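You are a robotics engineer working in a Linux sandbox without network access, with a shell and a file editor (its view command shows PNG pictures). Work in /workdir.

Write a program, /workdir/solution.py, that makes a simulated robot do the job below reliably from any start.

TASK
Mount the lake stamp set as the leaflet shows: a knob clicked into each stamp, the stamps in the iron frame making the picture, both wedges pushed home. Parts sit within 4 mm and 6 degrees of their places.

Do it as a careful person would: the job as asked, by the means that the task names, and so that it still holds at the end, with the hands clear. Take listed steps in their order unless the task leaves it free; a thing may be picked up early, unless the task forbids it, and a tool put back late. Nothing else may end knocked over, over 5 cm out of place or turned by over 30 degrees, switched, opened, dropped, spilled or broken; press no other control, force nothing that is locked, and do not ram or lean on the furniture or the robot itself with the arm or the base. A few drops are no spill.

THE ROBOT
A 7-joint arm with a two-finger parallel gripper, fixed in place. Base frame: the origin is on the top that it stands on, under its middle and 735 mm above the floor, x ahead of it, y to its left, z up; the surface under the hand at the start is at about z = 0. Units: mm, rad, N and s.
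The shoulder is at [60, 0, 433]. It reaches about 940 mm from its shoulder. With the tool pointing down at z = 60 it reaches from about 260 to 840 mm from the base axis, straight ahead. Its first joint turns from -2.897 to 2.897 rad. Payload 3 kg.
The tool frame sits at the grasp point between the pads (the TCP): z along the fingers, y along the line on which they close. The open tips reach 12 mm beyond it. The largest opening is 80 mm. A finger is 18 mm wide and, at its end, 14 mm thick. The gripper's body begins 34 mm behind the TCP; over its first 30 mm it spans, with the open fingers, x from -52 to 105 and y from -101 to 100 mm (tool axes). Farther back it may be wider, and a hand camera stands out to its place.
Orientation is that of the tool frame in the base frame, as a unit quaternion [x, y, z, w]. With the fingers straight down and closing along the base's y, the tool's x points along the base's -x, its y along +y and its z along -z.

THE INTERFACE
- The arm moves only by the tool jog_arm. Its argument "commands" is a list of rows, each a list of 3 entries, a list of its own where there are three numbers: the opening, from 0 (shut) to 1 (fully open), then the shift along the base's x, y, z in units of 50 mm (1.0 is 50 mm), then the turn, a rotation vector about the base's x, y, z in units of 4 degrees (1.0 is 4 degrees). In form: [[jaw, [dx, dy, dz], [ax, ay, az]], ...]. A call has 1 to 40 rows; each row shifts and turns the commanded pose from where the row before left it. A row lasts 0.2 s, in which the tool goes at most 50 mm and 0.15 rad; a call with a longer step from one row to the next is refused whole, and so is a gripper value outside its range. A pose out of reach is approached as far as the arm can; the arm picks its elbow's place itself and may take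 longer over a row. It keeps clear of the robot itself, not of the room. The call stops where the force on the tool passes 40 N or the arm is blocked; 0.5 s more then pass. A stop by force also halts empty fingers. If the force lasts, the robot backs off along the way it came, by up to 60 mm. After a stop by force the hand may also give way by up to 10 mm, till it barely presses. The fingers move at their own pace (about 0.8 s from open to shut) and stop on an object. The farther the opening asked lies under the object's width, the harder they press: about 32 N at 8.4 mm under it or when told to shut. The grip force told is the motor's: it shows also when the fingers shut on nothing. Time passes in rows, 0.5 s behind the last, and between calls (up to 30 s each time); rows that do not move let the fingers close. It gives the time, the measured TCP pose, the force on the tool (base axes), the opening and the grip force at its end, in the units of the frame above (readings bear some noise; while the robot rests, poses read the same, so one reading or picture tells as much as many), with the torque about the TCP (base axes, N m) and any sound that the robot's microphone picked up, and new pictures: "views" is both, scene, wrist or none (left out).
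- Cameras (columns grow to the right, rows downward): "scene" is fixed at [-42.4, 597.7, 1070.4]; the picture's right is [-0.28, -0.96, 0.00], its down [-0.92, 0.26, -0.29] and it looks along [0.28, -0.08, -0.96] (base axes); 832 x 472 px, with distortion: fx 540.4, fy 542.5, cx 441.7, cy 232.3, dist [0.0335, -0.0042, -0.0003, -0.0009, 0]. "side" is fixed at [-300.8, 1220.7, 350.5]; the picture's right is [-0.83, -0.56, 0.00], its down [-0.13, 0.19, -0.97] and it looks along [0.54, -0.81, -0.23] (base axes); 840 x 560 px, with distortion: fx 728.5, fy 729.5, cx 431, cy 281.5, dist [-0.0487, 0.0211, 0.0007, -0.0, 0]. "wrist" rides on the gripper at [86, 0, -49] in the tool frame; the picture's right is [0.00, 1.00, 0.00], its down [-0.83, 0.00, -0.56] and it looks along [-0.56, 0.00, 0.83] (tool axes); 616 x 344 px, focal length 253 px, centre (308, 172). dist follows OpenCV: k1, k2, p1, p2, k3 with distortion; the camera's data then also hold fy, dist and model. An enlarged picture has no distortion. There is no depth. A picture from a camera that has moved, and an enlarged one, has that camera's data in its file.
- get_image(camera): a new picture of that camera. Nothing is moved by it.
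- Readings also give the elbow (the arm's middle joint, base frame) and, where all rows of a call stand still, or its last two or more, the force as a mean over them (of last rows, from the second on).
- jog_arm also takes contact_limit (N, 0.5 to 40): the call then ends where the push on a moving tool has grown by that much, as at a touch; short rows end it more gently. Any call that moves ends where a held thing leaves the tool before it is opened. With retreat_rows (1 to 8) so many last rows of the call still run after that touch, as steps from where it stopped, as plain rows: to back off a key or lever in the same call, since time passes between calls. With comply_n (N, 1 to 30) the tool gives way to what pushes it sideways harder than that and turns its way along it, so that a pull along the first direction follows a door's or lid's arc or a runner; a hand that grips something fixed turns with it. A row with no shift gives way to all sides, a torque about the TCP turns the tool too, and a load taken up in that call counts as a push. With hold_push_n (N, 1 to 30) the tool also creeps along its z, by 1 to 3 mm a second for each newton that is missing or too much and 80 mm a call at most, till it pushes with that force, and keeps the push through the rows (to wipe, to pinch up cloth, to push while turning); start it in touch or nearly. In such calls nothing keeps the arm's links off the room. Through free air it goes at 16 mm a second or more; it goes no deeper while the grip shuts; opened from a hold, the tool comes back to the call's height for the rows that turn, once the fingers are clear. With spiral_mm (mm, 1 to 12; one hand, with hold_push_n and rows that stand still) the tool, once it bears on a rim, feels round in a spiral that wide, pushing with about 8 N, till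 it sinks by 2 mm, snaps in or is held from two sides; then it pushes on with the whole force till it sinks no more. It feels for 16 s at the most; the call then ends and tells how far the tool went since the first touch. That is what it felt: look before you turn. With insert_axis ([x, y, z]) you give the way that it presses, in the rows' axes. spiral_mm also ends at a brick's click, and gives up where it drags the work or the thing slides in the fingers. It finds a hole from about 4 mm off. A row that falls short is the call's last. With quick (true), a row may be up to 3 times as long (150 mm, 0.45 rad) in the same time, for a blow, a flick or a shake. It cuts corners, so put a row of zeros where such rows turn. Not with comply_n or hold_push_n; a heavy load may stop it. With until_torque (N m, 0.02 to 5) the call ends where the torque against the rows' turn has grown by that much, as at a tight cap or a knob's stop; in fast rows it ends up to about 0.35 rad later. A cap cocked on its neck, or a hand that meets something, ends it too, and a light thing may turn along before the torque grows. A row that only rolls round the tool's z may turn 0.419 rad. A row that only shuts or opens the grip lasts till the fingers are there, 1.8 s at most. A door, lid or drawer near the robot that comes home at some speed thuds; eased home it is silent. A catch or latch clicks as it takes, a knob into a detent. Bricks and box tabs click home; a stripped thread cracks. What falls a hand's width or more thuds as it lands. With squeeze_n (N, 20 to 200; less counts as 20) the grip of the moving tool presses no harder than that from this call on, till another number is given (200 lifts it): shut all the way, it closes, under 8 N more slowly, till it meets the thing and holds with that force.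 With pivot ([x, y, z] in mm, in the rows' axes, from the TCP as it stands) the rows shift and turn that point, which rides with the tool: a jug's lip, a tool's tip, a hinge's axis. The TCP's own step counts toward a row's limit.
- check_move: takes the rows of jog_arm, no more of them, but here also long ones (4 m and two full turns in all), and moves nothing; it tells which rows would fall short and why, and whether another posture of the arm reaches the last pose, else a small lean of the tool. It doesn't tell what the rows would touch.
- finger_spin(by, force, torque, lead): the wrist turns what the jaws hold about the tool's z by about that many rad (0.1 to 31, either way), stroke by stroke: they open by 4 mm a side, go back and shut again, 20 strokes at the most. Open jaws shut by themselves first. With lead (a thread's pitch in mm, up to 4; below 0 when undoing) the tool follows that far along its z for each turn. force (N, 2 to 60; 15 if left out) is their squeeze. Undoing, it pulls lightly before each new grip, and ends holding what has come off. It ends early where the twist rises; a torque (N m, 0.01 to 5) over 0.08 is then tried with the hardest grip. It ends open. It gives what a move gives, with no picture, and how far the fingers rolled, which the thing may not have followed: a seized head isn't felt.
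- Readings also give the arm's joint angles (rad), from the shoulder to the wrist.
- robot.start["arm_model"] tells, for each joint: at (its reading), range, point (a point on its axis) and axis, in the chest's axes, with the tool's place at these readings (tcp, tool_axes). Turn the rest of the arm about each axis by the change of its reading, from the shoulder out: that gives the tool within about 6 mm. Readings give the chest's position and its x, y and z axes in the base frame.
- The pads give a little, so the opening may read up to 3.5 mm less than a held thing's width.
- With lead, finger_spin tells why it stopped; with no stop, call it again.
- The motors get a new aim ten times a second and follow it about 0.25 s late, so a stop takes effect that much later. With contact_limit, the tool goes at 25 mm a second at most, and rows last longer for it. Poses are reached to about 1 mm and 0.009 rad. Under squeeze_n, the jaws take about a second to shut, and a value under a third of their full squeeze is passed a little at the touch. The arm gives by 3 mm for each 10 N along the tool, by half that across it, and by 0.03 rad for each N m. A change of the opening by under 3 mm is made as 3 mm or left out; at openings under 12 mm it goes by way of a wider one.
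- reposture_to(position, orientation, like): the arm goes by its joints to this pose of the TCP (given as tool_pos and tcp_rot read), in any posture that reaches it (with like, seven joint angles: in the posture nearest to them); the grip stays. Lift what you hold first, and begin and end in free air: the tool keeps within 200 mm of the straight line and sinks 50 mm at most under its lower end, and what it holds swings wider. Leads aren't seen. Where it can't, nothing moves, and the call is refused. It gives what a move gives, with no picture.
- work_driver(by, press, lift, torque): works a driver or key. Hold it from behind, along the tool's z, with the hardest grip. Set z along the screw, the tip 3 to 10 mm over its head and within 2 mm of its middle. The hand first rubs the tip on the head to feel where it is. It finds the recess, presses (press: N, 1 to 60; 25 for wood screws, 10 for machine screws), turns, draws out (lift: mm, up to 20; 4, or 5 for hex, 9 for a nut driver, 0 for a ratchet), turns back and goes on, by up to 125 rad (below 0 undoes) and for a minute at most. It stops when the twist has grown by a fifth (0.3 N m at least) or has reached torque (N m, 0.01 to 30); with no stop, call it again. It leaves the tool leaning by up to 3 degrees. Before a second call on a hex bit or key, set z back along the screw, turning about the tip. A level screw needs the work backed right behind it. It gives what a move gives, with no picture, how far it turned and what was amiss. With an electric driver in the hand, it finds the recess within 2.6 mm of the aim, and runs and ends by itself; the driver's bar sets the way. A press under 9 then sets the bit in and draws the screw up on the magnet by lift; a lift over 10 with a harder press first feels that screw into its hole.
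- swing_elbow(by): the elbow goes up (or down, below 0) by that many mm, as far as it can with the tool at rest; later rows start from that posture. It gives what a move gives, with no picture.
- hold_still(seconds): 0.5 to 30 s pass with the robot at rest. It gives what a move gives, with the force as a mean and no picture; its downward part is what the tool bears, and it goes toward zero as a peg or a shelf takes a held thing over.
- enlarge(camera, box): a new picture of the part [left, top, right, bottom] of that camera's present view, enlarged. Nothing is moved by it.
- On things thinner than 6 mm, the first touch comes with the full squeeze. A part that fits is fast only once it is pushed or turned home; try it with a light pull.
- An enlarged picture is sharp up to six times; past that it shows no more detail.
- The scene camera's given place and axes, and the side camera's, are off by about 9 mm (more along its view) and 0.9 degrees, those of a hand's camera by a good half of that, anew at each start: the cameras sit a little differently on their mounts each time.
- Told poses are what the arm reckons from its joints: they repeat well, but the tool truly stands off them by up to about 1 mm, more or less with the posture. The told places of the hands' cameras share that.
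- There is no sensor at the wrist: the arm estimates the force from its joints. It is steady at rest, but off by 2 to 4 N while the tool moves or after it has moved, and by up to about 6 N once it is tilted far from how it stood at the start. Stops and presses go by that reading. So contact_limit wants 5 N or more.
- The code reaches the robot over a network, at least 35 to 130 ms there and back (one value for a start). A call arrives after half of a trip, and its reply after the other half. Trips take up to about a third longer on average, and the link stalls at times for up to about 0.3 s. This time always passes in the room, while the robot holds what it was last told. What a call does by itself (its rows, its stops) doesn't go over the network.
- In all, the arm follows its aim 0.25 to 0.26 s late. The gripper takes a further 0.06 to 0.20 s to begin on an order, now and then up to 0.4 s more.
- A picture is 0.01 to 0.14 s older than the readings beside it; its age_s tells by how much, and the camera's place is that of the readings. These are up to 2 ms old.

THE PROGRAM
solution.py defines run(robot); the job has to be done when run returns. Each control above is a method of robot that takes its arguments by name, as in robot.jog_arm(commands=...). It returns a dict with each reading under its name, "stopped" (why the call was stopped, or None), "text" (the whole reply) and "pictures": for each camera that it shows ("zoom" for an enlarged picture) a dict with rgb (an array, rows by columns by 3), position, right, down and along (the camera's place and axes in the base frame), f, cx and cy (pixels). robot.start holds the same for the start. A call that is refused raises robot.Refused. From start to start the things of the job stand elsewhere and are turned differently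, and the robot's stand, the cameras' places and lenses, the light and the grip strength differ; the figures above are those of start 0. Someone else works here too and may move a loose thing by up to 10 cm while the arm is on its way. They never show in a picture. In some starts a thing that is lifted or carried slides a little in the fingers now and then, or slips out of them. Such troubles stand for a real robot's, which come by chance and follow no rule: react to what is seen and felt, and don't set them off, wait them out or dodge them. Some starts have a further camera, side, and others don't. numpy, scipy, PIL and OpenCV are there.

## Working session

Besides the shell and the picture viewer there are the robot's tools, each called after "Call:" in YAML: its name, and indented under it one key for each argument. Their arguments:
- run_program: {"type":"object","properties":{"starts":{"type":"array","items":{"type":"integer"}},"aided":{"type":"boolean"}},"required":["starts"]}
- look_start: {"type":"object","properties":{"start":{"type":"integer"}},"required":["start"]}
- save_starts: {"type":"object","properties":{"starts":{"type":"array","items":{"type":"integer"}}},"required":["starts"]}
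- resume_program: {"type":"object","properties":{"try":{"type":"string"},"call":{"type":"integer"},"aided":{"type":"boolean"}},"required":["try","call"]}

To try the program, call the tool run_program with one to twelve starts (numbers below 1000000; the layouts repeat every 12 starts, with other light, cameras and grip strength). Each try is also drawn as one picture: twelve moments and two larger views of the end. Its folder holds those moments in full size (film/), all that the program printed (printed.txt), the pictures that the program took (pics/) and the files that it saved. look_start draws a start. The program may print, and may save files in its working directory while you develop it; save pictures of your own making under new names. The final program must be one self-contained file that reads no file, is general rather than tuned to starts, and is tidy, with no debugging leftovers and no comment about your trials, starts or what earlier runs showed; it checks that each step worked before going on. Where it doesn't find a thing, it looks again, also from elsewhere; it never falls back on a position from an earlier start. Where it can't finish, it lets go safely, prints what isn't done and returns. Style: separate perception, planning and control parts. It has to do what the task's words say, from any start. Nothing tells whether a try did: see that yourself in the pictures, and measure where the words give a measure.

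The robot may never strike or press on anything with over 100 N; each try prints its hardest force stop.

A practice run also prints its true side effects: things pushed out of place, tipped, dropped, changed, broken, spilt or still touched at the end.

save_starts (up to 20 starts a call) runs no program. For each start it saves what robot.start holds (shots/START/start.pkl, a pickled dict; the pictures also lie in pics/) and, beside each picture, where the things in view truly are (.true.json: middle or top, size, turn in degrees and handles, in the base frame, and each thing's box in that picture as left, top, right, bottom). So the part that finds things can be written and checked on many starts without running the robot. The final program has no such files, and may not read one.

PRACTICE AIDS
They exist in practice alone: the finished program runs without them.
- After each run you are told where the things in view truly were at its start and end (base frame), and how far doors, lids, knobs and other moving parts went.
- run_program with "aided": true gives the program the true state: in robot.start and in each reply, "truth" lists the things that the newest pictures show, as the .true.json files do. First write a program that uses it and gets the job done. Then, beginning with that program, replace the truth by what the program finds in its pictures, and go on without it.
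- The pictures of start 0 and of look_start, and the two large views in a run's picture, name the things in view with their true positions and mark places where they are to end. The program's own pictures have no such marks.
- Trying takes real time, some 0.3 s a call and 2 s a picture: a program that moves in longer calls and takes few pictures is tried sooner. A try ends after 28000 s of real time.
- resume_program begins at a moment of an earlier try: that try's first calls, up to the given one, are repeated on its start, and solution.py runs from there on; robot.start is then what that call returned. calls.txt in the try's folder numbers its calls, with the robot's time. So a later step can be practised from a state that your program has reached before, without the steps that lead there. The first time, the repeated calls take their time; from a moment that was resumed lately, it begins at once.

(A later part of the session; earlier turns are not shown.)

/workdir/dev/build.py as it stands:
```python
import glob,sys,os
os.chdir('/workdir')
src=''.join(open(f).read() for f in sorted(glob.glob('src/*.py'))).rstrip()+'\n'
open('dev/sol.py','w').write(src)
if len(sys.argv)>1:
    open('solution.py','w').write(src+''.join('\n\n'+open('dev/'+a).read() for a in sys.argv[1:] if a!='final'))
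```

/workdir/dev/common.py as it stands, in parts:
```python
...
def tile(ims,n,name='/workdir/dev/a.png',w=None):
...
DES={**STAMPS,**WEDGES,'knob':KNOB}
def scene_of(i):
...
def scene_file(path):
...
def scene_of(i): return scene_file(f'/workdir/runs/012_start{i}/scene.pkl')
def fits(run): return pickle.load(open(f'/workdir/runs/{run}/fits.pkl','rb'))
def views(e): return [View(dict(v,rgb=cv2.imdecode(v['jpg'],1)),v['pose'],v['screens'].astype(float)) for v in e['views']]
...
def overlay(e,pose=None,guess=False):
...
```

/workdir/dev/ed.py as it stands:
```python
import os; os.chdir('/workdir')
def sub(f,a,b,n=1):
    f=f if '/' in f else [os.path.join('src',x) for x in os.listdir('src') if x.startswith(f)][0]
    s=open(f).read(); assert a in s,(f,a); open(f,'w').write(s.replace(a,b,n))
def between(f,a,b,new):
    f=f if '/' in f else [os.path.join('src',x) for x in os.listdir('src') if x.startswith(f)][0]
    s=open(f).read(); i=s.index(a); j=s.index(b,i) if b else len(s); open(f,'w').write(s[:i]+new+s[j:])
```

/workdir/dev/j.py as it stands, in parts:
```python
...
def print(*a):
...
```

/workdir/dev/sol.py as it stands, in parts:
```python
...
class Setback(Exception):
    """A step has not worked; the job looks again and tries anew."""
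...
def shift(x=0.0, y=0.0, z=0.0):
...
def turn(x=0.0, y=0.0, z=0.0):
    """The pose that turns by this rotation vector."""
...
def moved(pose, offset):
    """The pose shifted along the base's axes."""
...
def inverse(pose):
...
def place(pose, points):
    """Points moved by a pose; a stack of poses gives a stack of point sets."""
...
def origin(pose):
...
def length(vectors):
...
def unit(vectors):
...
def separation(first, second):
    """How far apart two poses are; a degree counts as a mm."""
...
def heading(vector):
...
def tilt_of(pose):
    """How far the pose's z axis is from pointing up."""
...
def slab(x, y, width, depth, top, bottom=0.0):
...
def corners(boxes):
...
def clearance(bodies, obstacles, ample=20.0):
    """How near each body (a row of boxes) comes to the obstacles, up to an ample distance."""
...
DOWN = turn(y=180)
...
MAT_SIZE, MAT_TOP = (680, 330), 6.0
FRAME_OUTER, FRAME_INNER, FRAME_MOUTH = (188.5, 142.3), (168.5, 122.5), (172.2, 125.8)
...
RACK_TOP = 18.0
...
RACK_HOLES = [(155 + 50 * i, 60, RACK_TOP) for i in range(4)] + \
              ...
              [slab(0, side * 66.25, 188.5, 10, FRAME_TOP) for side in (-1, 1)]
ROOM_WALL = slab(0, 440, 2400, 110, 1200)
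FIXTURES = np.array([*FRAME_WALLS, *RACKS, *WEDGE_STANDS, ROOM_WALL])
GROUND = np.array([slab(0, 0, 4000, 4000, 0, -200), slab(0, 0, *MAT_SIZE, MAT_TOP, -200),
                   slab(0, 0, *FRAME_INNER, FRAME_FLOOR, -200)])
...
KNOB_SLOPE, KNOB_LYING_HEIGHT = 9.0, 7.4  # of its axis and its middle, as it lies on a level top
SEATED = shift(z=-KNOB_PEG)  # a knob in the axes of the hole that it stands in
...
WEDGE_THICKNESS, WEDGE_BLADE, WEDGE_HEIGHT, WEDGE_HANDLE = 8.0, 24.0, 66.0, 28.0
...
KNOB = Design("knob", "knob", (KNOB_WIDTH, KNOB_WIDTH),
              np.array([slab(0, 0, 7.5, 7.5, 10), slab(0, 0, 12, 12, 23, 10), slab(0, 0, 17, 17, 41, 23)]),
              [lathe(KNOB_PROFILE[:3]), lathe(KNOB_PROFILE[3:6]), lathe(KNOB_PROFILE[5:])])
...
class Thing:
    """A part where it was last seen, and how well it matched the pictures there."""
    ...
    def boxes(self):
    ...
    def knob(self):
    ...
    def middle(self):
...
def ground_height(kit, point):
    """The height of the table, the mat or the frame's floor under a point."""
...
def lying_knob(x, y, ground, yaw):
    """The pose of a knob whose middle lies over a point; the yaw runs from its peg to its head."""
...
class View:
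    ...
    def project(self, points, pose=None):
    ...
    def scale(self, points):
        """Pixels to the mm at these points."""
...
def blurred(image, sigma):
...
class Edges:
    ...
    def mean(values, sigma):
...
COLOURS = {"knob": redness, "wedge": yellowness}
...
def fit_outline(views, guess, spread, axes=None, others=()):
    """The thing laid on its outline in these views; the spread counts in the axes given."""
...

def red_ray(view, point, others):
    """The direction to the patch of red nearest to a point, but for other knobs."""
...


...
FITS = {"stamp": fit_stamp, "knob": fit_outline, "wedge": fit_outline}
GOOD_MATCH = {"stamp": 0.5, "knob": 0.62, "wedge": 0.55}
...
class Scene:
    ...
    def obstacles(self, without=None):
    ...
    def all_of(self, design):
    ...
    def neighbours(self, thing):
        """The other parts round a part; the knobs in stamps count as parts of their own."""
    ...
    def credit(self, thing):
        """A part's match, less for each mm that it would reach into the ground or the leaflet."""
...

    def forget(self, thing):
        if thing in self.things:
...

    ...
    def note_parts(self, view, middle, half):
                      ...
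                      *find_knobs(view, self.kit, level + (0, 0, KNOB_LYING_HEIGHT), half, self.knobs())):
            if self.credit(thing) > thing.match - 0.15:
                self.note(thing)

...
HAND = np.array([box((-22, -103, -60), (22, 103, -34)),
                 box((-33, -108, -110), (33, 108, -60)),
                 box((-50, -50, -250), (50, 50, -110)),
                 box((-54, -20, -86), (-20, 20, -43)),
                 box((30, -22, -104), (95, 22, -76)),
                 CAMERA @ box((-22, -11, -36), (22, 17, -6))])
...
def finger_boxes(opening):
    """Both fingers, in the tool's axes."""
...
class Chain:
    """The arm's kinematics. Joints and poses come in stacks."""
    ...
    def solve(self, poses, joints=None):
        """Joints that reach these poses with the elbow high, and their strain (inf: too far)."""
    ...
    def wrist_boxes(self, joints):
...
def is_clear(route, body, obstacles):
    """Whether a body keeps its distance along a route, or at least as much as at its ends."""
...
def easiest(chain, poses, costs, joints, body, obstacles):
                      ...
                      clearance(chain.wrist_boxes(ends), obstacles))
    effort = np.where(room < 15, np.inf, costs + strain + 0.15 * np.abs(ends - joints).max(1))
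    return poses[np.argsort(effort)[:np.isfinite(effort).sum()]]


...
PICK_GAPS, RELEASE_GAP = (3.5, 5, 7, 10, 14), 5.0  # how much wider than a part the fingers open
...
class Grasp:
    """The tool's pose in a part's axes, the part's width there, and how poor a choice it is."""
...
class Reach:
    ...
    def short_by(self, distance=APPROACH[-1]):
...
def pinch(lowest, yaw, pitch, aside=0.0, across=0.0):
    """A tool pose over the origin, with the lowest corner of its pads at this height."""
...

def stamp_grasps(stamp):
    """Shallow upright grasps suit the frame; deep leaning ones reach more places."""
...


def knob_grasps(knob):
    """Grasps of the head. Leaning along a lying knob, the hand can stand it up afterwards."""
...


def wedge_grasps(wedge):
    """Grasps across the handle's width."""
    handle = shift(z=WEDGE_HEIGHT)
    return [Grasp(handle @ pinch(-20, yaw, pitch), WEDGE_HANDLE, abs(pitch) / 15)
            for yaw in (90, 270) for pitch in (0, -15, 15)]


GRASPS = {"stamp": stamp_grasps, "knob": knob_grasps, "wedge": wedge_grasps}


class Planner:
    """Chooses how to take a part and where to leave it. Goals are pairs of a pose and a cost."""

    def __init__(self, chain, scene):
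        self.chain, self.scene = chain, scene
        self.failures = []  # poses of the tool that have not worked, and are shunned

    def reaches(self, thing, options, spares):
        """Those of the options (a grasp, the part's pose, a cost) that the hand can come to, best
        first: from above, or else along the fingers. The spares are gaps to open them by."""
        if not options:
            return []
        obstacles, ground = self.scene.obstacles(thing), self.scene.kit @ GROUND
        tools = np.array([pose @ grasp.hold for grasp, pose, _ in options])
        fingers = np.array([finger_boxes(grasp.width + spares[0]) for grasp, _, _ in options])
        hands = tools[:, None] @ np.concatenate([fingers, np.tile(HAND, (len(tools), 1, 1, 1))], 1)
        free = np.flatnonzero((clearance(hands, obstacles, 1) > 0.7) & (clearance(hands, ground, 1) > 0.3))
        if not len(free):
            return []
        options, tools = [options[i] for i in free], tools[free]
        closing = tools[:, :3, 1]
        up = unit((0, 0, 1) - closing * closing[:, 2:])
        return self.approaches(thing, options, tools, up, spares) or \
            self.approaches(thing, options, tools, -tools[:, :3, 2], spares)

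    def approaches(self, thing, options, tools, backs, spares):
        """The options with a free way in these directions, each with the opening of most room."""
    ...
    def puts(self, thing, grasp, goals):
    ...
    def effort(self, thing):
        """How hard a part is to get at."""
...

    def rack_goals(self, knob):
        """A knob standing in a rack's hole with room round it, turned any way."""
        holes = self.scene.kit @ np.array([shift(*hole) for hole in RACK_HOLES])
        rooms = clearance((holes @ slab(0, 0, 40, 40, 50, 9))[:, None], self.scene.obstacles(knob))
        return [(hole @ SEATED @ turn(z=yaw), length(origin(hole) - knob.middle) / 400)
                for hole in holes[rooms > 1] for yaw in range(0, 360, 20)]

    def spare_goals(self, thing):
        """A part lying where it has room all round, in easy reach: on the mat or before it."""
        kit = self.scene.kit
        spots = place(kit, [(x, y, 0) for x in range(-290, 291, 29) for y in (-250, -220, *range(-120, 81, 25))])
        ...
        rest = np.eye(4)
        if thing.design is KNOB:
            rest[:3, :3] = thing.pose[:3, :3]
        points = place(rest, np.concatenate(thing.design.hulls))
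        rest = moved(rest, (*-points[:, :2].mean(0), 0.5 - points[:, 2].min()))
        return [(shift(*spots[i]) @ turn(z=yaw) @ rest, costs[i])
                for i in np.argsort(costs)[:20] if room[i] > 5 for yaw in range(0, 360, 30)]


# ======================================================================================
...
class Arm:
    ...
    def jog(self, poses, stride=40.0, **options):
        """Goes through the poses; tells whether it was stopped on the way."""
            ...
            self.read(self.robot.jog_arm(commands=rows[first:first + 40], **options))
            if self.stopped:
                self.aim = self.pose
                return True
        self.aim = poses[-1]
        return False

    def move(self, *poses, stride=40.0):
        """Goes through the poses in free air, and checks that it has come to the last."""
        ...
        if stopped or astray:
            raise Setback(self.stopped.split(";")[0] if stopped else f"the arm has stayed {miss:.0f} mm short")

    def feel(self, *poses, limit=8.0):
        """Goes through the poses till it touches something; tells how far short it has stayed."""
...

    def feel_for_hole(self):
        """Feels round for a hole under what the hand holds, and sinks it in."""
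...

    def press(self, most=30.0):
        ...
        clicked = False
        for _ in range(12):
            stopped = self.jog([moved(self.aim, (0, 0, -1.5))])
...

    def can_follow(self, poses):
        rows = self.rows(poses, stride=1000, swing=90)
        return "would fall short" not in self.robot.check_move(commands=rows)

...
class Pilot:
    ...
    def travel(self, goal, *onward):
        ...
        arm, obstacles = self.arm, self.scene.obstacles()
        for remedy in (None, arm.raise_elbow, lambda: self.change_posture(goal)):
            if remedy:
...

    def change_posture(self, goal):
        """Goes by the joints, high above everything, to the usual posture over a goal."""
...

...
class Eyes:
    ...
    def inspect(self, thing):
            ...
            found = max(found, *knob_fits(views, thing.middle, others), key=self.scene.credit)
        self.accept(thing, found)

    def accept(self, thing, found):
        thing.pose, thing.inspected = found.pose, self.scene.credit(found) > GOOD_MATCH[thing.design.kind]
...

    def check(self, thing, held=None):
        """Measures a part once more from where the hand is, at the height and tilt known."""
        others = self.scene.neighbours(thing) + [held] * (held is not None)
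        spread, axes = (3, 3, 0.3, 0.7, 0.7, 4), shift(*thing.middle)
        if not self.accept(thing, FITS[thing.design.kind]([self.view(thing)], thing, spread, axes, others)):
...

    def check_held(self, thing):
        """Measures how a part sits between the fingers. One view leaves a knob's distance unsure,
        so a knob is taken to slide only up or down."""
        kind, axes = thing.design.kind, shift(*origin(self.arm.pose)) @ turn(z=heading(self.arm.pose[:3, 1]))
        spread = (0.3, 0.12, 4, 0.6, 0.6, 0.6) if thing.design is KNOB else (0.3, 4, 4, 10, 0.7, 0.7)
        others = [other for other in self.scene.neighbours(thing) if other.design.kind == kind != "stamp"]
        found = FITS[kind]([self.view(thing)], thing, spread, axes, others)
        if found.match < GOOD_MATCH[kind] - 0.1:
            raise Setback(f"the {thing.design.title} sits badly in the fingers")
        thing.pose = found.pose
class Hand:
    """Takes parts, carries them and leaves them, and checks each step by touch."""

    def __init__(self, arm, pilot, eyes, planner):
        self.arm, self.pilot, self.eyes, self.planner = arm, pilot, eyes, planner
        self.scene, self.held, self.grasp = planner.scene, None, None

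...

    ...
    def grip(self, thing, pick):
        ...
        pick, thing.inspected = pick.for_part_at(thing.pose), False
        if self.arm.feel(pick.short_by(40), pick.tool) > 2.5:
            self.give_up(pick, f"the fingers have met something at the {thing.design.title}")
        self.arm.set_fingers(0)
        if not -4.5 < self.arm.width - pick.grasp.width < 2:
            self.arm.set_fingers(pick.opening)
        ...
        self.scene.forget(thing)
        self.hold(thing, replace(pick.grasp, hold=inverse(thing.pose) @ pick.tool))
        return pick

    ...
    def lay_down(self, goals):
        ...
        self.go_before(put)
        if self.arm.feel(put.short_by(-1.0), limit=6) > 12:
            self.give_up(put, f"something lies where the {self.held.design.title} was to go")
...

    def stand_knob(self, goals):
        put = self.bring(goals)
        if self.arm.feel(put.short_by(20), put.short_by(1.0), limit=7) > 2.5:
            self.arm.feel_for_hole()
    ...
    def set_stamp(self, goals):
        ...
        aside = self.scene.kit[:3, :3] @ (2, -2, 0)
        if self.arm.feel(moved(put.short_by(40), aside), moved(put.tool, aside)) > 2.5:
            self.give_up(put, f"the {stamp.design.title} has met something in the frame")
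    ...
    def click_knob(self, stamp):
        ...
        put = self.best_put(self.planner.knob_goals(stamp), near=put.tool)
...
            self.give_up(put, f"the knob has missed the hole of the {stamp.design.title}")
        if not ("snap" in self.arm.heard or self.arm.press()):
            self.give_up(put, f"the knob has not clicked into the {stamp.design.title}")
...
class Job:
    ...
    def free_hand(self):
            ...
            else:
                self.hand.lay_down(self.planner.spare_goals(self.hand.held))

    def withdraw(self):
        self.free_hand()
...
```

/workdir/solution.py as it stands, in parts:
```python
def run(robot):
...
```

```bash
cd /workdir/dev && python3 - <<'E'
from ed import *
# arm
sub('60','''            if self.stopped:
                self.aim = self.pose
                return True
''','''            if self.stopped:
                self.aim = self.pose
                if "left the tool" in self.stopped:
                    raise Setback("the part has slipped out of the fingers")
                return True
''')
between('60','    def feel(self','    def feel_for_hole','''    def feel(self, *poses, limit=8.0, stride=2.5):
        """Goes through the poses, slowly to the last, till it touches something; tells how far
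        short it has stayed."""
        for pose in poses:
            stopped = self.jog([pose], stride if pose is poses[-1] else 5.0, contact_limit=limit)
            self.aim = self.pose
            if stopped:
                break
        return length(origin(self.pose) - origin(poses[-1]))

''')
sub('60','for _ in range(12):','for _ in range(9):')
sub('60','''self.stopped.split(";")[0] if stopped else f"the arm has stayed {miss:.0f} mm short"''','''f"the arm has stopped {miss:.0f} mm short"''')
sub('60','''        return "would fall short" not in self.robot.check_move(commands=rows)''','''        return "would fall short" not in self.robot.check_move(commands=rows)["text"]''')
# pilot
sub('62','(None, arm.raise_elbow,','(None, self.draw_out, arm.raise_elbow,')
sub('62','''    def change_posture(self''','''    def draw_out(self):
        """Moves to where the arm has more freedom: off its stand, or in from full stretch."""
        start = self.arm.pose
        step = unit(origin(start)[:2]) * np.clip(480 - length(origin(start)[:2]), -130, 130)
        for share, rise in ((1, 100), (1, 40), (0.5, 10)):
            goal = moved(start, (*share * step, rise))
            if is_clear(np.array([start, goal]), self.body, self.scene.obstacles()) and self.arm.can_follow([goal]):
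                return self.arm.move(goal)

    def change_posture(self''')
sub('42','costs + strain + 0.15','costs + 1.5 * strain + 0.15')
# planner
between('44','    def rack_goals','    def spare_goals','''    def rack_goals(self, knob):
        """A knob standing in a rack's hole where it can be taken from above, turned any way."""
        holes = self.scene.kit @ np.array([shift(*hole) for hole in RACK_HOLES])
        rooms = clearance((holes @ slab(0, 0, 40, 40, 50, 9))[:, None], self.scene.obstacles(knob))
        stands = holes[rooms > 1] @ SEATED
        costs = [self.effort(Thing(KNOB, stand)) + length(origin(stand) - knob.middle) / 400 for stand in stands]
        return [(stand @ turn(z=yaw), cost - min(costs)) for stand, cost in zip(stands, costs)
                if cost < np.inf for yaw in range(0, 360, 20)]

''')
# eyes
between('64','    def check(self',None,'''    def check(self, thing, held=None):
        """Measures a part once more from where the hand is, at the height and tilt known."""
        others = self.scene.neighbours(thing) + [held] * (held is not None)
        spread, axes = (3, 3, 0.1, 0.15, 0.15, 4), shift(*thing.middle)
        if not self.accept(thing, FITS[thing.design.kind]([self.view(thing)], thing, spread, axes, others)):
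            raise Setback(f"the {thing.design.title} is not where it was")

    def check_held(self, thing):
        """Sees whether a part has slid down or swung between the fingers. One view cannot tell
        small changes well, so these are left to touch."""
        kind, axes = thing.design.kind, shift(*origin(self.arm.pose)) @ turn(z=heading(self.arm.pose[:3, 1]))
        others = [other for other in self.scene.neighbours(thing) if other.design.kind == kind != "stamp"]
        found = FITS[kind]([self.view(thing)], thing, (0.3, 0.12, 4, 8, 0.6, 0.6), axes, others)
        if found.match > GOOD_MATCH[kind] and separation(found.pose, thing.pose) > 7:
            thing.pose = found.pose
''')
sub('64','''        self.accept(thing, found)

''','''        if thing.design is KNOB:
            x, y, _ = found.middle
            level = lying_knob(x, y, ground_height(self.scene.kit, found.middle), heading(found.pose[:3, 2]))
            level = fit_outline(views, Thing(KNOB, level), (3, 3, 0.03, 0.03, 0.03, 8), others=others)
            found = level if level.match > found.match - 0.04 else found
        self.accept(thing, found)

''')
# hand
sub('66','''        if self.arm.feel(pick.short_by(40), pick.tool) > 2.5:
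            self.give_up(pick, f"the fingers have met something at the {thing.design.title}")
        self.arm.set_fingers(0)
''','''        if self.arm.feel(pick.short_by(25), pick.tool) > 2.5:
            self.give_up(pick, f"the fingers have met something at the {thing.design.title}")
        tool = self.arm.pose @ shift(y=place(inverse(self.arm.pose), origin(pick.tool))[1])
        self.arm.set_fingers(0)
''')
sub('66','hold=inverse(thing.pose) @ pick.tool))','hold=inverse(thing.pose) @ tool))')
sub('66','self.arm.feel(put.short_by(-1.0), limit=6)','self.arm.feel(put.short_by(15), put.short_by(-1.0), limit=6)')
sub('66','self.arm.feel(put.short_by(20), put.short_by(1.0), limit=7) > 2.5','self.arm.feel(put.short_by(16), put.short_by(1.0), limit=7, stride=1.5) > 2.5')
sub('66','moved(put.short_by(40), aside), moved(put.tool, aside)) > 2.5','moved(put.short_by(25), aside), moved(put.tool, aside)) > 3.5')
sub('66','''        if self.arm.feel(put.short_by(20), put.tool, limit=7) > 7.5:
            self.give_up(put, f"the knob has missed the hole of the {stamp.design.title}")
''','''        for probe in self.PROBES:
            seat = put.tool @ shift(*probe)
            if self.arm.feel(moved(seat, put.back * 15), seat, limit=6, stride=1.2) < 5:
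                break
            self.arm.move(moved(self.arm.pose, put.back * 6))
        else:
            self.give_up(put, f"the knob has missed the hole of the {stamp.design.title}")
''')
sub('66','''by touch."""

''','''by touch."""

    PROBES = [(0, 0), (1.8, 0), (-1.8, 0), (0, 1.6), (0, -1.6)]  # where a peg feels for its hole

''')
sub('80','''            else:
                self.hand.lay_down(self.planner.spare_goals(self.hand.held))
''','''            elif self.hand.held.design is KNOB and tilt_of(self.hand.held.pose) < 20:
                self.hand.stand_knob(self.planner.rack_goals(self.hand.held))
            else:
                self.hand.lay_down(self.planner.spare_goals(self.hand.held))
''')
sub('30','''            if self.credit(thing) > thing.match - 0.15:''','''            if self.credit(thing) > thing.match - 0.15 and self.is_near_kit(thing.middle):''')
sub('30','''    def forget(self''','''    def is_near_kit(self, point):
        return (np.abs(place(inverse(self.kit), point)[:2]) < (460, 350)).all()

    def forget(self''')
E
python3 build.py hook.py j.py; cat > t3.py <<'E'
from common import *
for run in ('017_start1','017_start15','017_start16'):
    kit=scene_file(f'../runs/{run}/end.pkl').kit; o=[]
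    for e in fits(run):
        if e['who']=='inspect' and e['name']=='knob' and e['match']>.6:
            f=Thing(KNOB,e['pose']); x,y,_=f.middle
            l=fit_outline(views(e),Thing(KNOB,lying_knob(x,y,ground_height(kit,f.middle),heading(f.pose[:3,2]))),(3,3,.03,.03,.03,8),others=others(e))
            t=e['truth']; tt=t['tilt'] if t and length(t['centre']-f.middle)<8 else '?'
            o.append('%.0f/%s:%+.2f'%(tilt_of(f.pose),tt,l.match-e['match']))
    print(run,' '.join(o))
E
python3 t3.py
```

```text
017_start1 86/81:-0.01 80/81:-0.00 81/81:-0.01 80/81:-0.02 103/101:-0.13 80/?:-0.02 78/?:-0.02 62/?:-0.14 81/?:-0.01 81/81:-0.02 84/82:-0.01
017_start15 78/81:-0.01 82/81:-0.02 84/81:-0.01 87/81:-0.02 81/?:-0.01 63/?:-0.21 82/?:-0.03 74/?:-0.01 81/81:-0.02 78/?:-0.03 81/?:-0.03 82/?:-0.03 82/81:-0.01 0/0:-0.24
017_start16 81/81:-0.02 81/81:-0.01 82/81:-0.01 86/81:-0.02 82/81:-0.01 81/?:-0.01 80/?:-0.00 80/?:-0.01 79/?:-0.02 81/81:-0.01 179/180:-0.47 179/180:-0.49 179/180:-0.46 178/180:-0.49 179/180:-0.45 179/180:-0.49 179/180:-0.47 179/180:-0.48 179/180:-0.46 179/180:-0.50 178/180:-0.47 179/180:-0.49 179/180:-0.46 179/180:-0.48 179/180:-0.46 2/?:-0.34 179/180:-0.49 179/180:-0.46
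```

Call:
run_program:
  starts: [16]
  aided: true

```text
start 16: the program ran to its end; ended at 1000 s after 526 calls; force stops 0; side effects: none; picture: runs/020_start16/film.png
truly, at the start (base frame, mm): treetop stamp middle [215.0, 755.0, 16.0], turned -90.0 degrees; cloud stamp middle [69.0, 761.0, 13.0], turned 123.0 degrees; bird stamp middle [152.0, 279.0, 16.0], turned -16.0 degrees; trunk stamp middle [389.0, 147.0, 16.0], turned -103.0 degrees; hillside stamp middle [155.0, 634.0, 16.0], turned -86.0 degrees; peak stamp middle [300.0, 691.0, 16.0], turned 12.0 degrees; ripple stamp middle [220.0, 210.0, 16.0], turned -180.0 degrees; shore stamp middle [71.0, 298.0, 14.0], turned -54.0 degrees; bay stamp middle [275.0, 791.0, 16.0], turned -71.0 degrees; short wedge middle [383.0, 265.0, 39.0], turned -90.0 degrees; long wedge middle [133.0, 480.0, 39.0], turned -90.0 degrees; stamp knob middle [236.0, 692.0, 13.0], turned -100.0 degrees; stamp knob middle [261.0, 597.0, 13.0], turned 18.0 degrees; stamp knob middle [346.0, 752.0, 13.0], turned -85.0 degrees; stamp knob middle [365.0, 532.0, 13.0], turned -68.0 degrees; stamp knob middle [351.0, 708.0, 13.0], turned -49.0 degrees
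truly, at the end (base frame, mm): treetop stamp middle [298.0, 533.0, 21.0], turned -90.0 degrees; cloud stamp middle [297.0, 479.0, 21.0], turned -90.0 degrees; bird stamp middle [299.0, 431.0, 21.0], turned -90.0 degrees; trunk stamp middle [389.0, 147.0, 16.0], turned -103.0 degrees; hillside stamp middle [155.0, 634.0, 16.0], turned -86.0 degrees; peak stamp middle [300.0, 691.0, 16.0], turned 12.0 degrees; ripple stamp middle [220.0, 210.0, 16.0], turned -180.0 degrees; shore stamp middle [70.0, 299.0, 14.0], turned -54.0 degrees; bay stamp middle [275.0, 791.0, 16.0], turned -71.0 degrees; short wedge middle [383.0, 265.0, 39.0], turned -90.0 degrees; long wedge middle [133.0, 480.0, 39.0], turned -90.0 degrees; stamp knob middle [236.0, 692.0, 13.0], turned -100.0 degrees; stamp knob middle [346.0, 662.0, 14.0], turned -12.0 degrees; stamp knob middle [346.0, 753.0, 13.0], turned -85.0 degrees; stamp knob middle [365.0, 532.0, 13.0], turned -68.0 degrees; stamp knob middle [351.0, 708.0, 13.0], turned -49.0 degrees
301 treetop knob: the knob has missed the hole of the treetop stamp
344 treetop knob: the knob has missed the hole of the treetop stamp
353 treetop knob: the knob has missed the rack's hole
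443 treetop knob: the knob has not clicked into the treetop stamp
451 treetop knob: the knob has missed the rack's hole
459 treetop knob: the knob has missed the rack's hole
507 treetop knob: the knob has missed the hole of the treetop stamp
516 treetop knob: the knob has missed the rack's hole
526 Not done: treetop knob, cloud knob, bird knob, trunk stamp, hillside s
```

```bash
cd /workdir && cat > dev/n.sh <<'E'
#!/bin/bash
# n.sh run from lines
sed -n "/$2/,\$p" /workdir/runs/$1/notes.txt | grep -v "feel *$\|overview  $\|press$\|PRINT" | sed -E 's/^ *([0-9]+) +[0-9.]+ /\1 /; s/  +/ /g; s/stopped in row ([0-9]+): the force on the tool changed by/touch\1/; s/ heard None//' | cut -c1-140 | head -$3
E
chmod +x dev/n.sh; dev/n.sh 020_start16 "===== treetop knob" 50
```

```text
254 ===== treetop knob
254 grip knob cost 1.2 open 24.0 tilt 40
259 fit check knob m0.86 at [-116.9 6.8 13.3] tilt 81.0 moved [ 0.3 -0.4 -0. ] 0.2 err [0.3 0. 0.9] tt 81 #29
261 feel -> 0.2 f [1.7 0.2 2.7] w 23.9
263 stand_knob 
266 fit check_held knob m0.62 at [-218. 127.8 84.2] tilt 15.0 moved [3.1 2.3 0.6] 15.1 err [ 2.3 2. -0.3] tt 0 SLIDE [-0.1 -0.8 0.8] #30
268 feel -> 0.4 f [-1. 1.1 0.1] w 15.8
270 grip knob cost 0.8 open 31.0 tilt 0
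274 fit check knob m0.75 at [-215.3 124.7 28.5] tilt 0.0 moved [-0.3 0.3 -0. ] 2.7 err [-0.9 0.4 0. ] tt 0 #31
276 feel -> 0.4 f [-0.9 1.1 0.8] w 30.8
278 click_knob treetop
281 fit check_held knob m0.66 at [-53.1 46.3 91.3] tilt 11.4 moved [ 2.5 1.7 -3.8] 10.3 err [ 1.7 1.2 -3.1] tt 1 SLIDE [ 0. -0.9 -0.7] #32
284 fit check_held knob m0.68 at [-51.8 43.7 95.3] tilt 1.1 moved [ 0.1 0.3 -0.4] 0.6 err [ 1.1 1.9 -4.2] tt 10 SLIDE [-0.9 1.7 3.8] #33
285 fit check treetop m0.95 at [-52.7 43.9 20.1] tilt 0.9 moved [0.2 0.6 0. ] 0.4 err [ 0.3 0.8 -0.4] tt 0 #34
287 ! jog_arm touch9 f [0.0, -0.7, 2.0] w 16.1 at [-52.8 44.2 67.7]
287 feel -> 6.4 f [ 0. -0.7 2. ] w 16.1
290 ! jog_arm stopped in row 12: the force on the tool changed b f [-0.3, -0.7, 1.0] w 16.1 at [-51.6 42.5 68.1]
290 feel -> 6.5 f [-0.3 -0.7 1. ] w 16.1
293 ! jog_arm stopped in row 12: the force on the tool changed b f [0.4, -1.6, 0.8] w 16.1 at [-53.2 45.4 67.5]
293 feel -> 6.5 f [ 0.4 -1.6 0.8] w 16.1
296 ! jog_arm stopped in row 10: the force on the tool changed b f [-0.4, -1.5, 2.6] w 16.1 at [-54. 43. 67.6]
296 feel -> 6.3 f [-0.4 -1.5 2.6] w 16.1
299 ! jog_arm stopped in row 12: the force on the tool changed b f [0.3, 0.4, 1.1] w 16.1 at [-50.8 45.3 67.7]
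299 feel -> 6.4 f [0.3 0.4 1.1] w 16.1
301 SETBACK in click_knob the knob has missed the hole of the treetop stamp
301 free_hand
302 stand_knob 
305 fit check_held knob m0.81 at [-116.6 125.5 86.7] tilt 4.3 moved [1. 1.2 3.1] 4.5 err [-0.1 -0.4 -0.8] tt 11 SLIDE [-0.3 1.9 3.9] #35
307 ! jog_arm touch7 f [-0.2, 0.9, 2.4] w 16.1 at [-115.4 124.9 54.4]
307 feel -> 7.2 f [-0.2 0.9 2.4] w 16.1
307 feel_for_hole
308 ! jog_arm stopped in row 5: it sank and bears again, or is h f [-1.0, -1.0, 2.0] w 16.1 at [-115. 125.5 44.6]
316 fit inspect knob m0.83 at [-115.1 124.7 26.7] tilt 3.4 moved [-0.3 0.1 -1.8] 6.3 err [-0.9 1.2 -1.7] tt 0 #36
316 grip knob cost 0.8 open 31.0 tilt 3
320 fit check knob m0.85 at [-114.8 124.7 26.7] tilt 3.3 moved [ 0. -0.4 -0. ] 0.2 err [-0.9 0.8 -1.7] tt 0 #37
322 feel -> 0.9 f [-1.4 1. 1.5] w 31.1
324 click_knob treetop
327 fit check_held knob m0.81 at [-51.2 43.2 93.3] tilt 4.4 moved [-1.2 -1.1 -1.8] 5.5 err [-1.4 -0.7 -3.1] tt 1 SLIDE [ 0.4 -0. 1.3] #38
328 fit check treetop m0.95 at [-53.2 43.7 20.1] tilt 0.9 moved [-0.2 0.5 0. ] 0.3 err [ 0.1 0.3 -0.4] tt 0 #39
330 ! jog_arm stopped in row 10: the force on the tool changed b f [-0.1, 0.4, 1.5] w 16.2 at [-52.1 43.5 66. ]
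330 feel -> 7.0 f [-0.1 0.4 1.5] w 16.2
333 ! jog_arm touch9 f [-1.6, -1.4, 0.6] w 16.2 at [-54. 46. 66.3]
333 feel -> 7.1 f [-1.6 -1.4 0.6] w 16.2
336 ! jog_arm touch9 f [-0.2, -0.9, 2.3] w 16.2 at [-51.7 42.6 65.7]
336 feel -> 6.9 f [-0.2 -0.9 2.3] w 16.2
339 ! jog_arm touch9 f [-1.3, -0.4, 0.4] w 16.2 at [-51.1 44.7 66.3]
339 feel -> 7.3 f [-1.3 -0.4 0.4] w 16.2
342 ! jog_arm touch9 f [-0.8, -0.4, 1.4] w 16.2 at [-54.1 42.2 66. ]
342 feel -> 6.9 f [-0.8 -0.4 1.4] w 16.2
344 SETBACK in click_knob the knob has missed the hole of the treetop stamp
```

```bash
cd /workdir/dev && cat > t.py <<'E'
from common import *
F=fits(sys.argv[1]); ims=[]
for i in sys.argv[2:]:
    e=F[int(i)]; v=views(e)[0]; o=overlay(e,guess=True)[0]; c=v.project(Thing(DES[e['name']],e['guess']).middle); h=int(30*v.scale(origin(e['guess'])))
    cr=lambda im:cv2.resize(cv2.getRectSubPix(im.astype('u1'),(2*h,2*h),tuple(map(float,c))),(300,300))
    ims+=[cr(o),cr(np.repeat(COLOURS[DES[e['name']].kind](blurred(v.rgb,1))[...,None]*255,3,2))]
tile(ims,4)
E
python3 t.py 020_start16 30 31 32 36 37 38
```

```text
(no output)
```

View /workdir/dev/a.png

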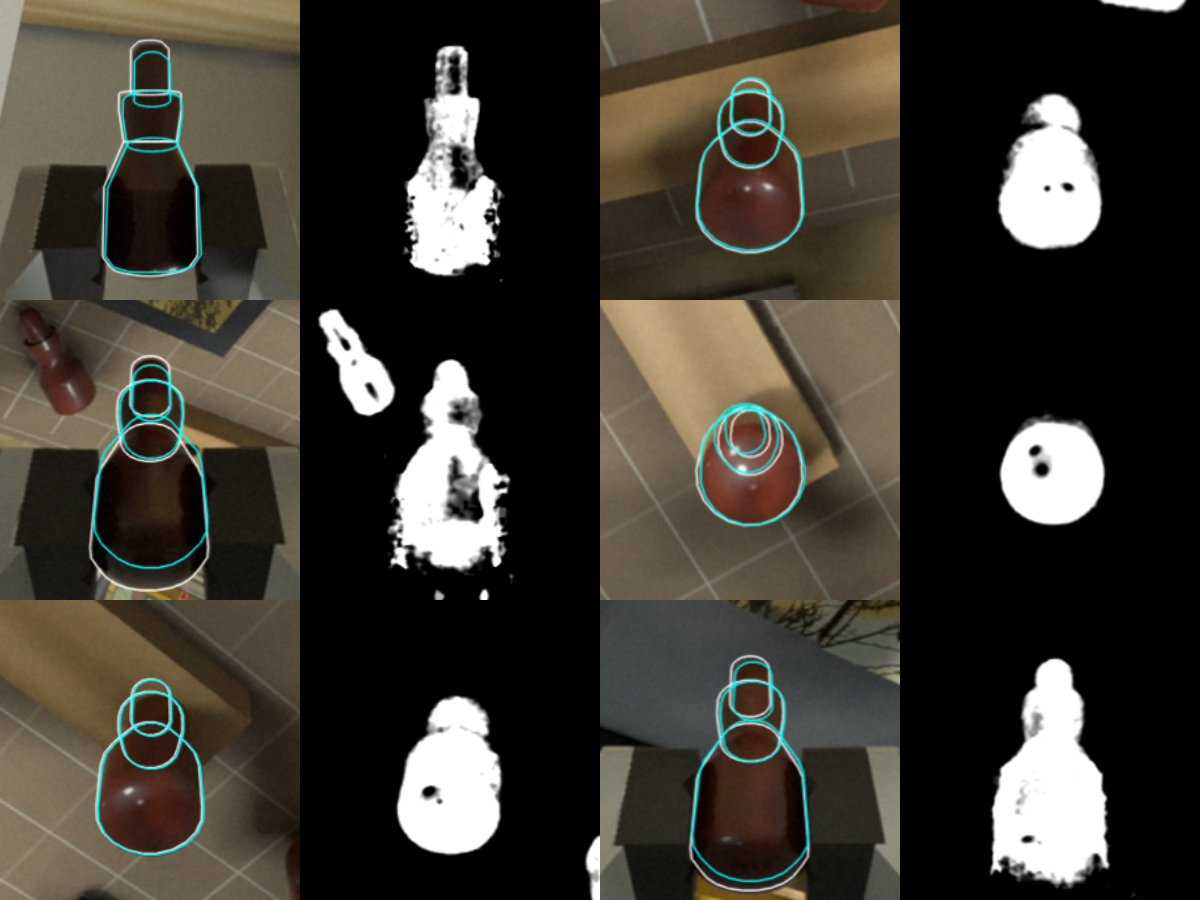

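```bash
cd /workdir/dev && python3 - <<'E'
from ed import *
between('64','    def check_held',None,'''    def check_held(self, thing):
        """Sees whether a part has slid down or swung between the fingers. One view cannot tell
        small changes well, nor show a knob in the fingers' shade: these are left to touch."""
        if thing.design is KNOB:
            return
        axes = shift(*origin(self.arm.pose)) @ turn(z=heading(self.arm.pose[:3, 1]))
        others = [other for other in self.scene.neighbours(thing) if other.design.kind == "wedge"]
        found = FITS[thing.design.kind]([self.view(thing)], thing, (0.3, 0.12, 4, 8, 0.6, 0.6), axes, others)
        if found.match > 0.65 and separation(found.pose, thing.pose) > 6:
            thing.pose = found.pose
''')
between('64','''        if thing.design is KNOB:
            x, y, _''','        self.accept(thing, found)','''        if thing.design is KNOB:
            found = settled(views, found, self.scene.kit, others)
''')
sub('24','def red_ray','''def settled(views, knob, kit, others):
    """The knob as it would rest, lying level or standing in a rack, if that fits about as well."""
    x, y, _ = knob.middle
    pose = lying_knob(x, y, ground_height(kit, knob.middle), heading(knob.pose[:3, 2]))
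    if length(place(kit, RACK_HOLES) - origin(knob.pose)).min() < 15 and tilt_of(knob.pose) < 20:
        pose = shift(x, y, kit[2, 3] + RACK_TOP) @ SEATED
    rest = fit_outline(views, Thing(KNOB, pose), (3, 3, 0.03, 0.03, 0.03, 8), others=others)
    return rest if rest.match > knob.match - 0.05 else knob


def red_ray''')
sub('66','seat, limit=6, stride=1.2) < 5','seat, limit=13, stride=1.5) < 4.5')
E
python3 build.py hook.py j.py
```

```text
(no output)
```

Call:
run_program:
  starts: [16]
  aided: true

```text
start 16: the program ran to its end; ended at 1118 s after 625 calls; force stops 0; side effects: set shore knob is still touched; picture: runs/021_start16/film.png
truly, at the start (base frame, mm): treetop stamp middle [215.0, 755.0, 16.0], turned -90.0 degrees; cloud stamp middle [69.0, 761.0, 13.0], turned 123.0 degrees; bird stamp middle [152.0, 279.0, 16.0], turned -16.0 degrees; trunk stamp middle [389.0, 147.0, 16.0], turned -103.0 degrees; hillside stamp middle [155.0, 634.0, 16.0], turned -86.0 degrees; peak stamp middle [300.0, 691.0, 16.0], turned 12.0 degrees; ripple stamp middle [220.0, 210.0, 16.0], turned -180.0 degrees; shore stamp middle [71.0, 298.0, 14.0], turned -54.0 degrees; bay stamp middle [275.0, 791.0, 16.0], turned -71.0 degrees; short wedge middle [383.0, 265.0, 39.0], turned -90.0 degrees; long wedge middle [133.0, 480.0, 39.0], turned -90.0 degrees; stamp knob middle [236.0, 692.0, 13.0], turned -100.0 degrees; stamp knob middle [261.0, 597.0, 13.0], turned 18.0 degrees; stamp knob middle [346.0, 752.0, 13.0], turned -85.0 degrees; stamp knob middle [365.0, 532.0, 13.0], turned -68.0 degrees; stamp knob middle [351.0, 708.0, 13.0], turned -49.0 degrees
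truly, at the end (base frame, mm): treetop stamp middle [299.0, 533.0, 21.0], turned -90.0 degrees; cloud stamp middle [299.0, 480.0, 21.0], turned -90.0 degrees; bird stamp middle [298.0, 432.0, 21.0], turned -91.0 degrees; trunk stamp middle [258.0, 540.0, 21.0], turned -90.0 degrees; hillside stamp middle [257.0, 478.0, 21.0], turned -90.0 degrees; peak stamp middle [256.0, 423.0, 21.0], turned -89.0 degrees; ripple stamp middle [220.0, 210.0, 16.0], turned -180.0 degrees; shore stamp middle [71.0, 298.0, 14.0], turned -54.0 degrees; bay stamp middle [275.0, 791.0, 16.0], turned -71.0 degrees; short wedge middle [383.0, 265.0, 39.0], turned -90.0 degrees; long wedge middle [133.0, 480.0, 39.0], turned -90.0 degrees; stamp knob middle [299.0, 533.0, 42.0], turned -165.0 degrees; stamp knob middle [299.0, 480.0, 42.0], turned -155.0 degrees; stamp knob middle [346.0, 752.0, 13.0], turned -85.0 degrees; stamp knob middle [258.0, 540.0, 42.0], turned -45.0 degrees; stamp knob middle [351.0, 708.0, 13.0], turned -49.0 degrees
610 peak knob: the knob cannot be put there as it is held
611 peak knob: the knob cannot be put there as it is held
612 peak knob: the knob cannot be put there as it is held
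613 peak knob: the knob cannot be put there as it is held
614 peak knob: the knob cannot be put there as it is held
615 peak knob: the knob cannot be put there as it is held
616 peak knob: the knob cannot be put there as it is held
617 peak knob: the knob cannot be put there as it is held
618 clearing the hand: the knob cannot be put there as it is held
619 clearing the hand: the knob cannot be put there as it is held
620 clearing the hand: the knob cannot be put there as it is held
621 clearing the hand: the knob cannot be put there as it is held
622 clearing the hand: the knob cannot be put there as it is held
623 clearing the hand: the knob cannot be put there as it is held
624 clearing the hand: the knob cannot be put there as it is held
625 clearing the hand: the knob cannot be put there as it is held
625 Not done: peak knob, ripple stamp, shore stamp, bay stamp, ripple knob
```

```bash
cd /workdir && grep -A9 "click_knob" runs/021_start16/notes.txt | grep "feel ->\|click_knob\|press ->" | cut -c1-70 | tr -s ' ' | tr '\n' ';'; echo; dev/n.sh 021_start16 "===== peak knob" 16
```

```text
 277 493.5 click_knob treetop; 282 500.2 feel -> 9.9 f [-0.5 0.2 1. ] w 15.9; 285 505.3 feel -> 1.1 f [-1.6 -1.1 4.8] w 15.9; 292 512.7 press -> True z 55.8 f [-0.1 0.5 4.9]; 316 562.5 click_knob cloud; 321 571.6 feel -> 1.8 f [-0.5 0.1 5.1] w 15.9; 326 576.9 press -> True z 58.9 f [-1.6 -1.3 7.2]; 370 662.8 click_knob bird; 376 682.2 feel -> 1.3 f [-2.3 -0.2 2.6] w 16.2; 383 689.6 press -> True z 54.8 f [-1.2 0.1 3.7]; 493 889.9 click_knob trunk; 498 900.9 feel -> 2.0 f [-0.7 1.2 4.1] w 15.9; 504 907.2 press -> True z 57.0 f [-1.1 -0.5 4.3]; 549 996.0 click_knob hillside; 554 1005.5 feel -> 1.7 f [-0.4 0.3 4. ] w 15.9; 559 1010.6 press -> True z 56.4 f [-0.4 2.4 6.8];
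561 ===== peak knob
561 relay knob
561 grip knob cost 7.2 open 24.8 tilt 0
565 fit check knob m0.75 at [175.9 104.6 13.3] tilt 81.0 moved [ 0.5 -0.1 -0.1] 0.7 #59
567 feel -> 0.4 f [-0.5 -0.7 1.4] w 24.9
569 lay_down 
573 feel -> 0.6 f [-0.8 1. 1.7] w 15.8
581 fit inspect knob m0.87 at [145.7 -11.6 13.1] tilt 81.3 moved [ 8.1 -1.2 -1. ] 28.6 #60
581 relay knob
581 grip knob cost 1.1 open 31.0 tilt 15
585 fit check knob m0.84 at [145.6 -11.9 13.3] tilt 81.0 moved [-0.2 -0. -0.1] 0.2 #61
587 feel -> 0.6 f [-0.7 0. 3.1] w 30.8
589 lay_down 
593 ! jog_arm touch8 f [-0.2, -0.6, 2.9] w 15.9 at [133.8 -62.5 21.7]
593 feel -> 0.5 f [-0.2 -0.6 2.9] w 15.9
601 fit inspect knob m0.87 at [145.2 -67.6 12.6] tilt 77.3 moved [ 2.1 -0.7 -1.5] 7.8 #62
```

```bash
cd /workdir/dev && python3 - <<'E'
from ed import *
between('44','def stamp_grasps','def knob_grasps','''def box_grasps(thing, solid, axes, depths):
    """Grasps of one of a part's boxes, however it lies: across each of these axes that is about level."""
    grasps, into = [], inverse(thing.pose @ solid)[:3, :3]
    for across in [2 * (thing.pose @ solid)[:3, axis] for axis in axes]:
        closing = unit(across)
        if abs(closing[2]) > 0.6:
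            continue
        up = unit((0, 0, 1) - closing * closing[2])
        top = shift(*origin(thing.pose @ solid) + up / np.abs(into @ up).max())
        top[:3, :3] = np.column_stack([np.cross(closing, up), closing, up])
        end = max(1 / np.abs(into @ top[:3, 0]).max() - 5, 0)
        for yaw, aside, depth, pitch in itertools.product((0, 180), {0, -end / 2, end / 2, -end, end}, depths,
                                                          (*range(-36, 49, 12), 56)):
            cost = 4 + abs(aside) / 14 + abs(pitch) / 40 + (depths[0] - depth) / 4
            hold = inverse(thing.pose) @ top @ pinch(-depth, yaw, pitch, aside)
            grasps.append(Grasp(hold, length(across), cost))
    return grasps


def stamp_grasps(stamp):
    """Shallow upright grasps suit the frame; deep leaning ones reach more places."""
    upright = [Grasp(pinch(-8, yaw, 0, aside), stamp.design.size[yaw % 180 == 0], abs(aside) / 7)
               for yaw in (0, 90, 180, 270) for aside in (0, -7, 7) if tilt_of(stamp.pose) < 15]
    return upright + box_grasps(stamp, stamp.design.boxes[0], (0, 1, 2), (18, 14, 10, 6))


''')
between('44','def wedge_grasps','class Planner','''def wedge_grasps(wedge):
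    """Grasps across the handle's width."""
    upright = [Grasp(shift(z=WEDGE_HEIGHT) @ pinch(-20, yaw, pitch), WEDGE_HANDLE, abs(pitch) / 10)
               for yaw in (90, 270) for pitch in (0, -15, 15) if tilt_of(wedge.pose) < 15]
    return upright + box_grasps(wedge, wedge.design.boxes[1], (0,), (12, 7, 5))


GRASPS = {"stamp": stamp_grasps, "knob": knob_grasps, "wedge": wedge_grasps}


def unrest(design, pose):
    """How poor an attitude is for a part that is let go in it. A stamp on its side is half righted."""
    tilt = tilt_of(pose)
    if design is KNOB:
        return abs(tilt - 90 + KNOB_SLOPE) / 15
    if design.kind == "wedge":
        return np.degrees(np.arccos(min(1, abs(pose[2, 1])))) / 15
    return tilt / 12 if tilt < 42 else 8 + abs(tilt - 90) / 8 if abs(tilt - 90) < 16 else 16


def rests(thing, grasp):
    """The poses over the origin in which a hand with this grasp can leave a part on level
    ground, with their costs, best first."""
    tool, found = thing.pose @ grasp.hold, []
    body = np.concatenate([HAND, finger_boxes(grasp.width + RELEASE_GAP)])
    for pitch in (np.degrees(np.arcsin(tool[2, 0])), *range(-36, 61, 6)):
        pose = DOWN @ turn(y=pitch) @ inverse(grasp.hold)
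        points = place(pose, np.concatenate(thing.design.hulls))
        pose = moved(pose, (*-points[:, :2].mean(0), 0.5 - points[:, 2].min()))
        drop = np.concatenate([3 - corners(pose @ grasp.hold @ HAND)[..., 2].ravel(),
                               0.8 - corners(pose @ grasp.hold @ body)[..., 2].ravel(), [0]]).max()
        found.append((moved(pose, (0, 0, drop)), drop / 1.5 + unrest(thing.design, pose)))
    return sorted(found, key=lambda rest: rest[1])


''')
between('44','    def spare_goals',None,'''    def spare_goals(self, thing, grasp):
        """A part lying where it has room all round, in easy reach: on the mat or before it."""
        kit = self.scene.kit
        spots = place(kit, [(x, y, 0) for x in range(-290, 291, 29) for y in (-250, -220, *range(-120, 81, 25))])
        spots[:, 2] = [ground_height(kit, spot) for spot in spots]
        side = length(np.ptp(np.concatenate(thing.design.hulls), axis=0))
        areas = np.array([[shift(*spot) @ slab(0, 0, side, side, 30, 1)] for spot in spots])
        room = clearance(areas, np.concatenate([self.scene.obstacles(), [kit @ FRAME_ROOM]]), 50)
        costs = 50 / np.maximum(room, 1) + np.abs(length(spots[:, :2]) - 520) / 120 + \\
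            length(spots - thing.middle) / 400 + 1.5 * (np.abs(spots[:, 2] - kit[2, 3] - MAT_TOP) > 1)
        return [(shift(*spots[i]) @ turn(z=yaw) @ rest, costs[i] + cost) for rest, cost in rests(thing, grasp)[:2]
                for i in np.argsort(costs)[:16] if room[i] > 5 for yaw in range(0, 360, 30)]

    def relay_pick(self, thing):
        """The best pick from which a part can be laid elsewhere, and righted if it has toppled."""
        picks = sorted(self.picks(thing), key=lambda pick: pick.cost + rests(thing, pick.grasp)[0][1])
        for pick in picks[:10]:
            if self.puts(thing, pick.grasp, self.spare_goals(thing, pick.grasp)):
                return pick
        return None
''')
sub('10','ROOM_WALL = ','FRAME_ROOM = slab(0, 0, *FRAME_OUTER, 80)\nROOM_WALL = ')
E
python3 build.py; cat > why.py <<'E'
from common import *
def why(i,name,xy=None,sc=None):
    sc=sc or scene_of(i); pl=Planner(Chain(start(i%32)),sc); ik=inverse(sc.kit)
    t=min(sc.all_of(DES[name]),key=lambda k:length(place(ik,k.middle)[:2]-(xy or (0,0))))
    sc.things=[t]+[o for o in sc.things if o is not t and (name!='knob' or o.design.kind=='wedge')]
    G=GRASPS[t.design.kind](t); tools=np.array([t.pose@g.hold for g in G]); ob=sc.obstacles(t)
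    F=tools[:,None]@np.array([finger_boxes(g.width+3.5) for g in G]); H=tools[:,None]@HAND
    f=clearance(F,ob,1)>.7; h=clearance(H,ob,1)>.7; g=(clearance(F,sc.kit@GROUND,1)>.3)&(clearance(H,sc.kit@GROUND,1)>.3); q,s=pl.chain.solve(tools); r=np.isfinite(s)
    w=clearance(pl.chain.wrist_boxes(q),ob)>5
    print(i,name,'base',t.middle.round(),'kit',place(ik,t.middle).round(1),'tilt',tilt_of(t.pose).round(),len(G),'f',f.sum(),'h',h.sum(),'g',g.sum(),'ik',r.sum(),'w',w.sum(),'fg',(f&g).sum(),'fgh',(f&g&h).sum(),'+ik',(f&g&h&r).sum(),'+w',(f&g&h&r&w).sum(),len(pl.picks(t)))
    return t
if __name__=='__main__':
  for a in ((19,'bay'),(20,'ripple'),(22,'peak'),(20,'knob',(-250,216)),(14,'knob',(244,182)),(14,'knob',(118,163)),(21,'knob',(-358,62)),(16,'knob',(-272,91)),(22,'knob',(238,159))): why(*a)
E
python3 why.py
```

```text
19 bay base [434. 500.  15.] kit [-68.9 130.2  14.1] tilt 2.0 732 f 391 h 154 g 500 ik 659 w 664 fg 281 fgh 18 +ik 18 +w 18 18
20 ripple base [199.  86.  14.] kit [ 228.8 -223.7   13.6] tilt 5.0 732 f 496 h 2 g 677 ik 382 w 235 fg 457 fgh 1 +ik 1 +w 1 1
22 peak base [648.  33.  16.] kit [-51.  129.1  15.2] tilt 1.0 732 f 416 h 179 g 584 ik 732 w 670 fg 371 fgh 19 +ik 19 +w 19 19
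20 knob base [849. 112.   7.] kit [-251.4  215.7    6.2] tilt 81.0 918 f 778 h 255 g 612 ik 222 w 778 fg 520 fgh 169 +ik 0 +w 0 0
14 knob base [485.  83.   7.] kit [247.1 180.8   6.2] tilt 84.0 918 f 428 h 9 g 142 ik 807 w 873 fg 9 fgh 0 +ik 0 +w 0 0
14 knob base [469. 212.  17.] kit [118.  164.   16.9] tilt 140.0 918 f 76 h 3 g 20 ik 777 w 837 fg 0 fgh 0 +ik 0 +w 0 0
21 knob base [317. 789.   7.] kit [-358.5   61.9    6.8] tilt 80.0 918 f 918 h 834 g 513 ik 0 w 918 fg 513 fgh 461 +ik 0 +w 0 0
16 knob base [345. 752.  13.] kit [-272.1   90.9   12.9] tilt 82.0 918 f 32 h 865 g 612 ik 230 w 918 fg 22 fgh 22 +ik 0 +w 0 0
22 knob base [ 465. -192.   13.] kit [237.6 159.2  12.7] tilt 80.0 918 f 18 h 0 g 918 ik 864 w 918 fg 18 fgh 0 +ik 0 +w 0 0
```

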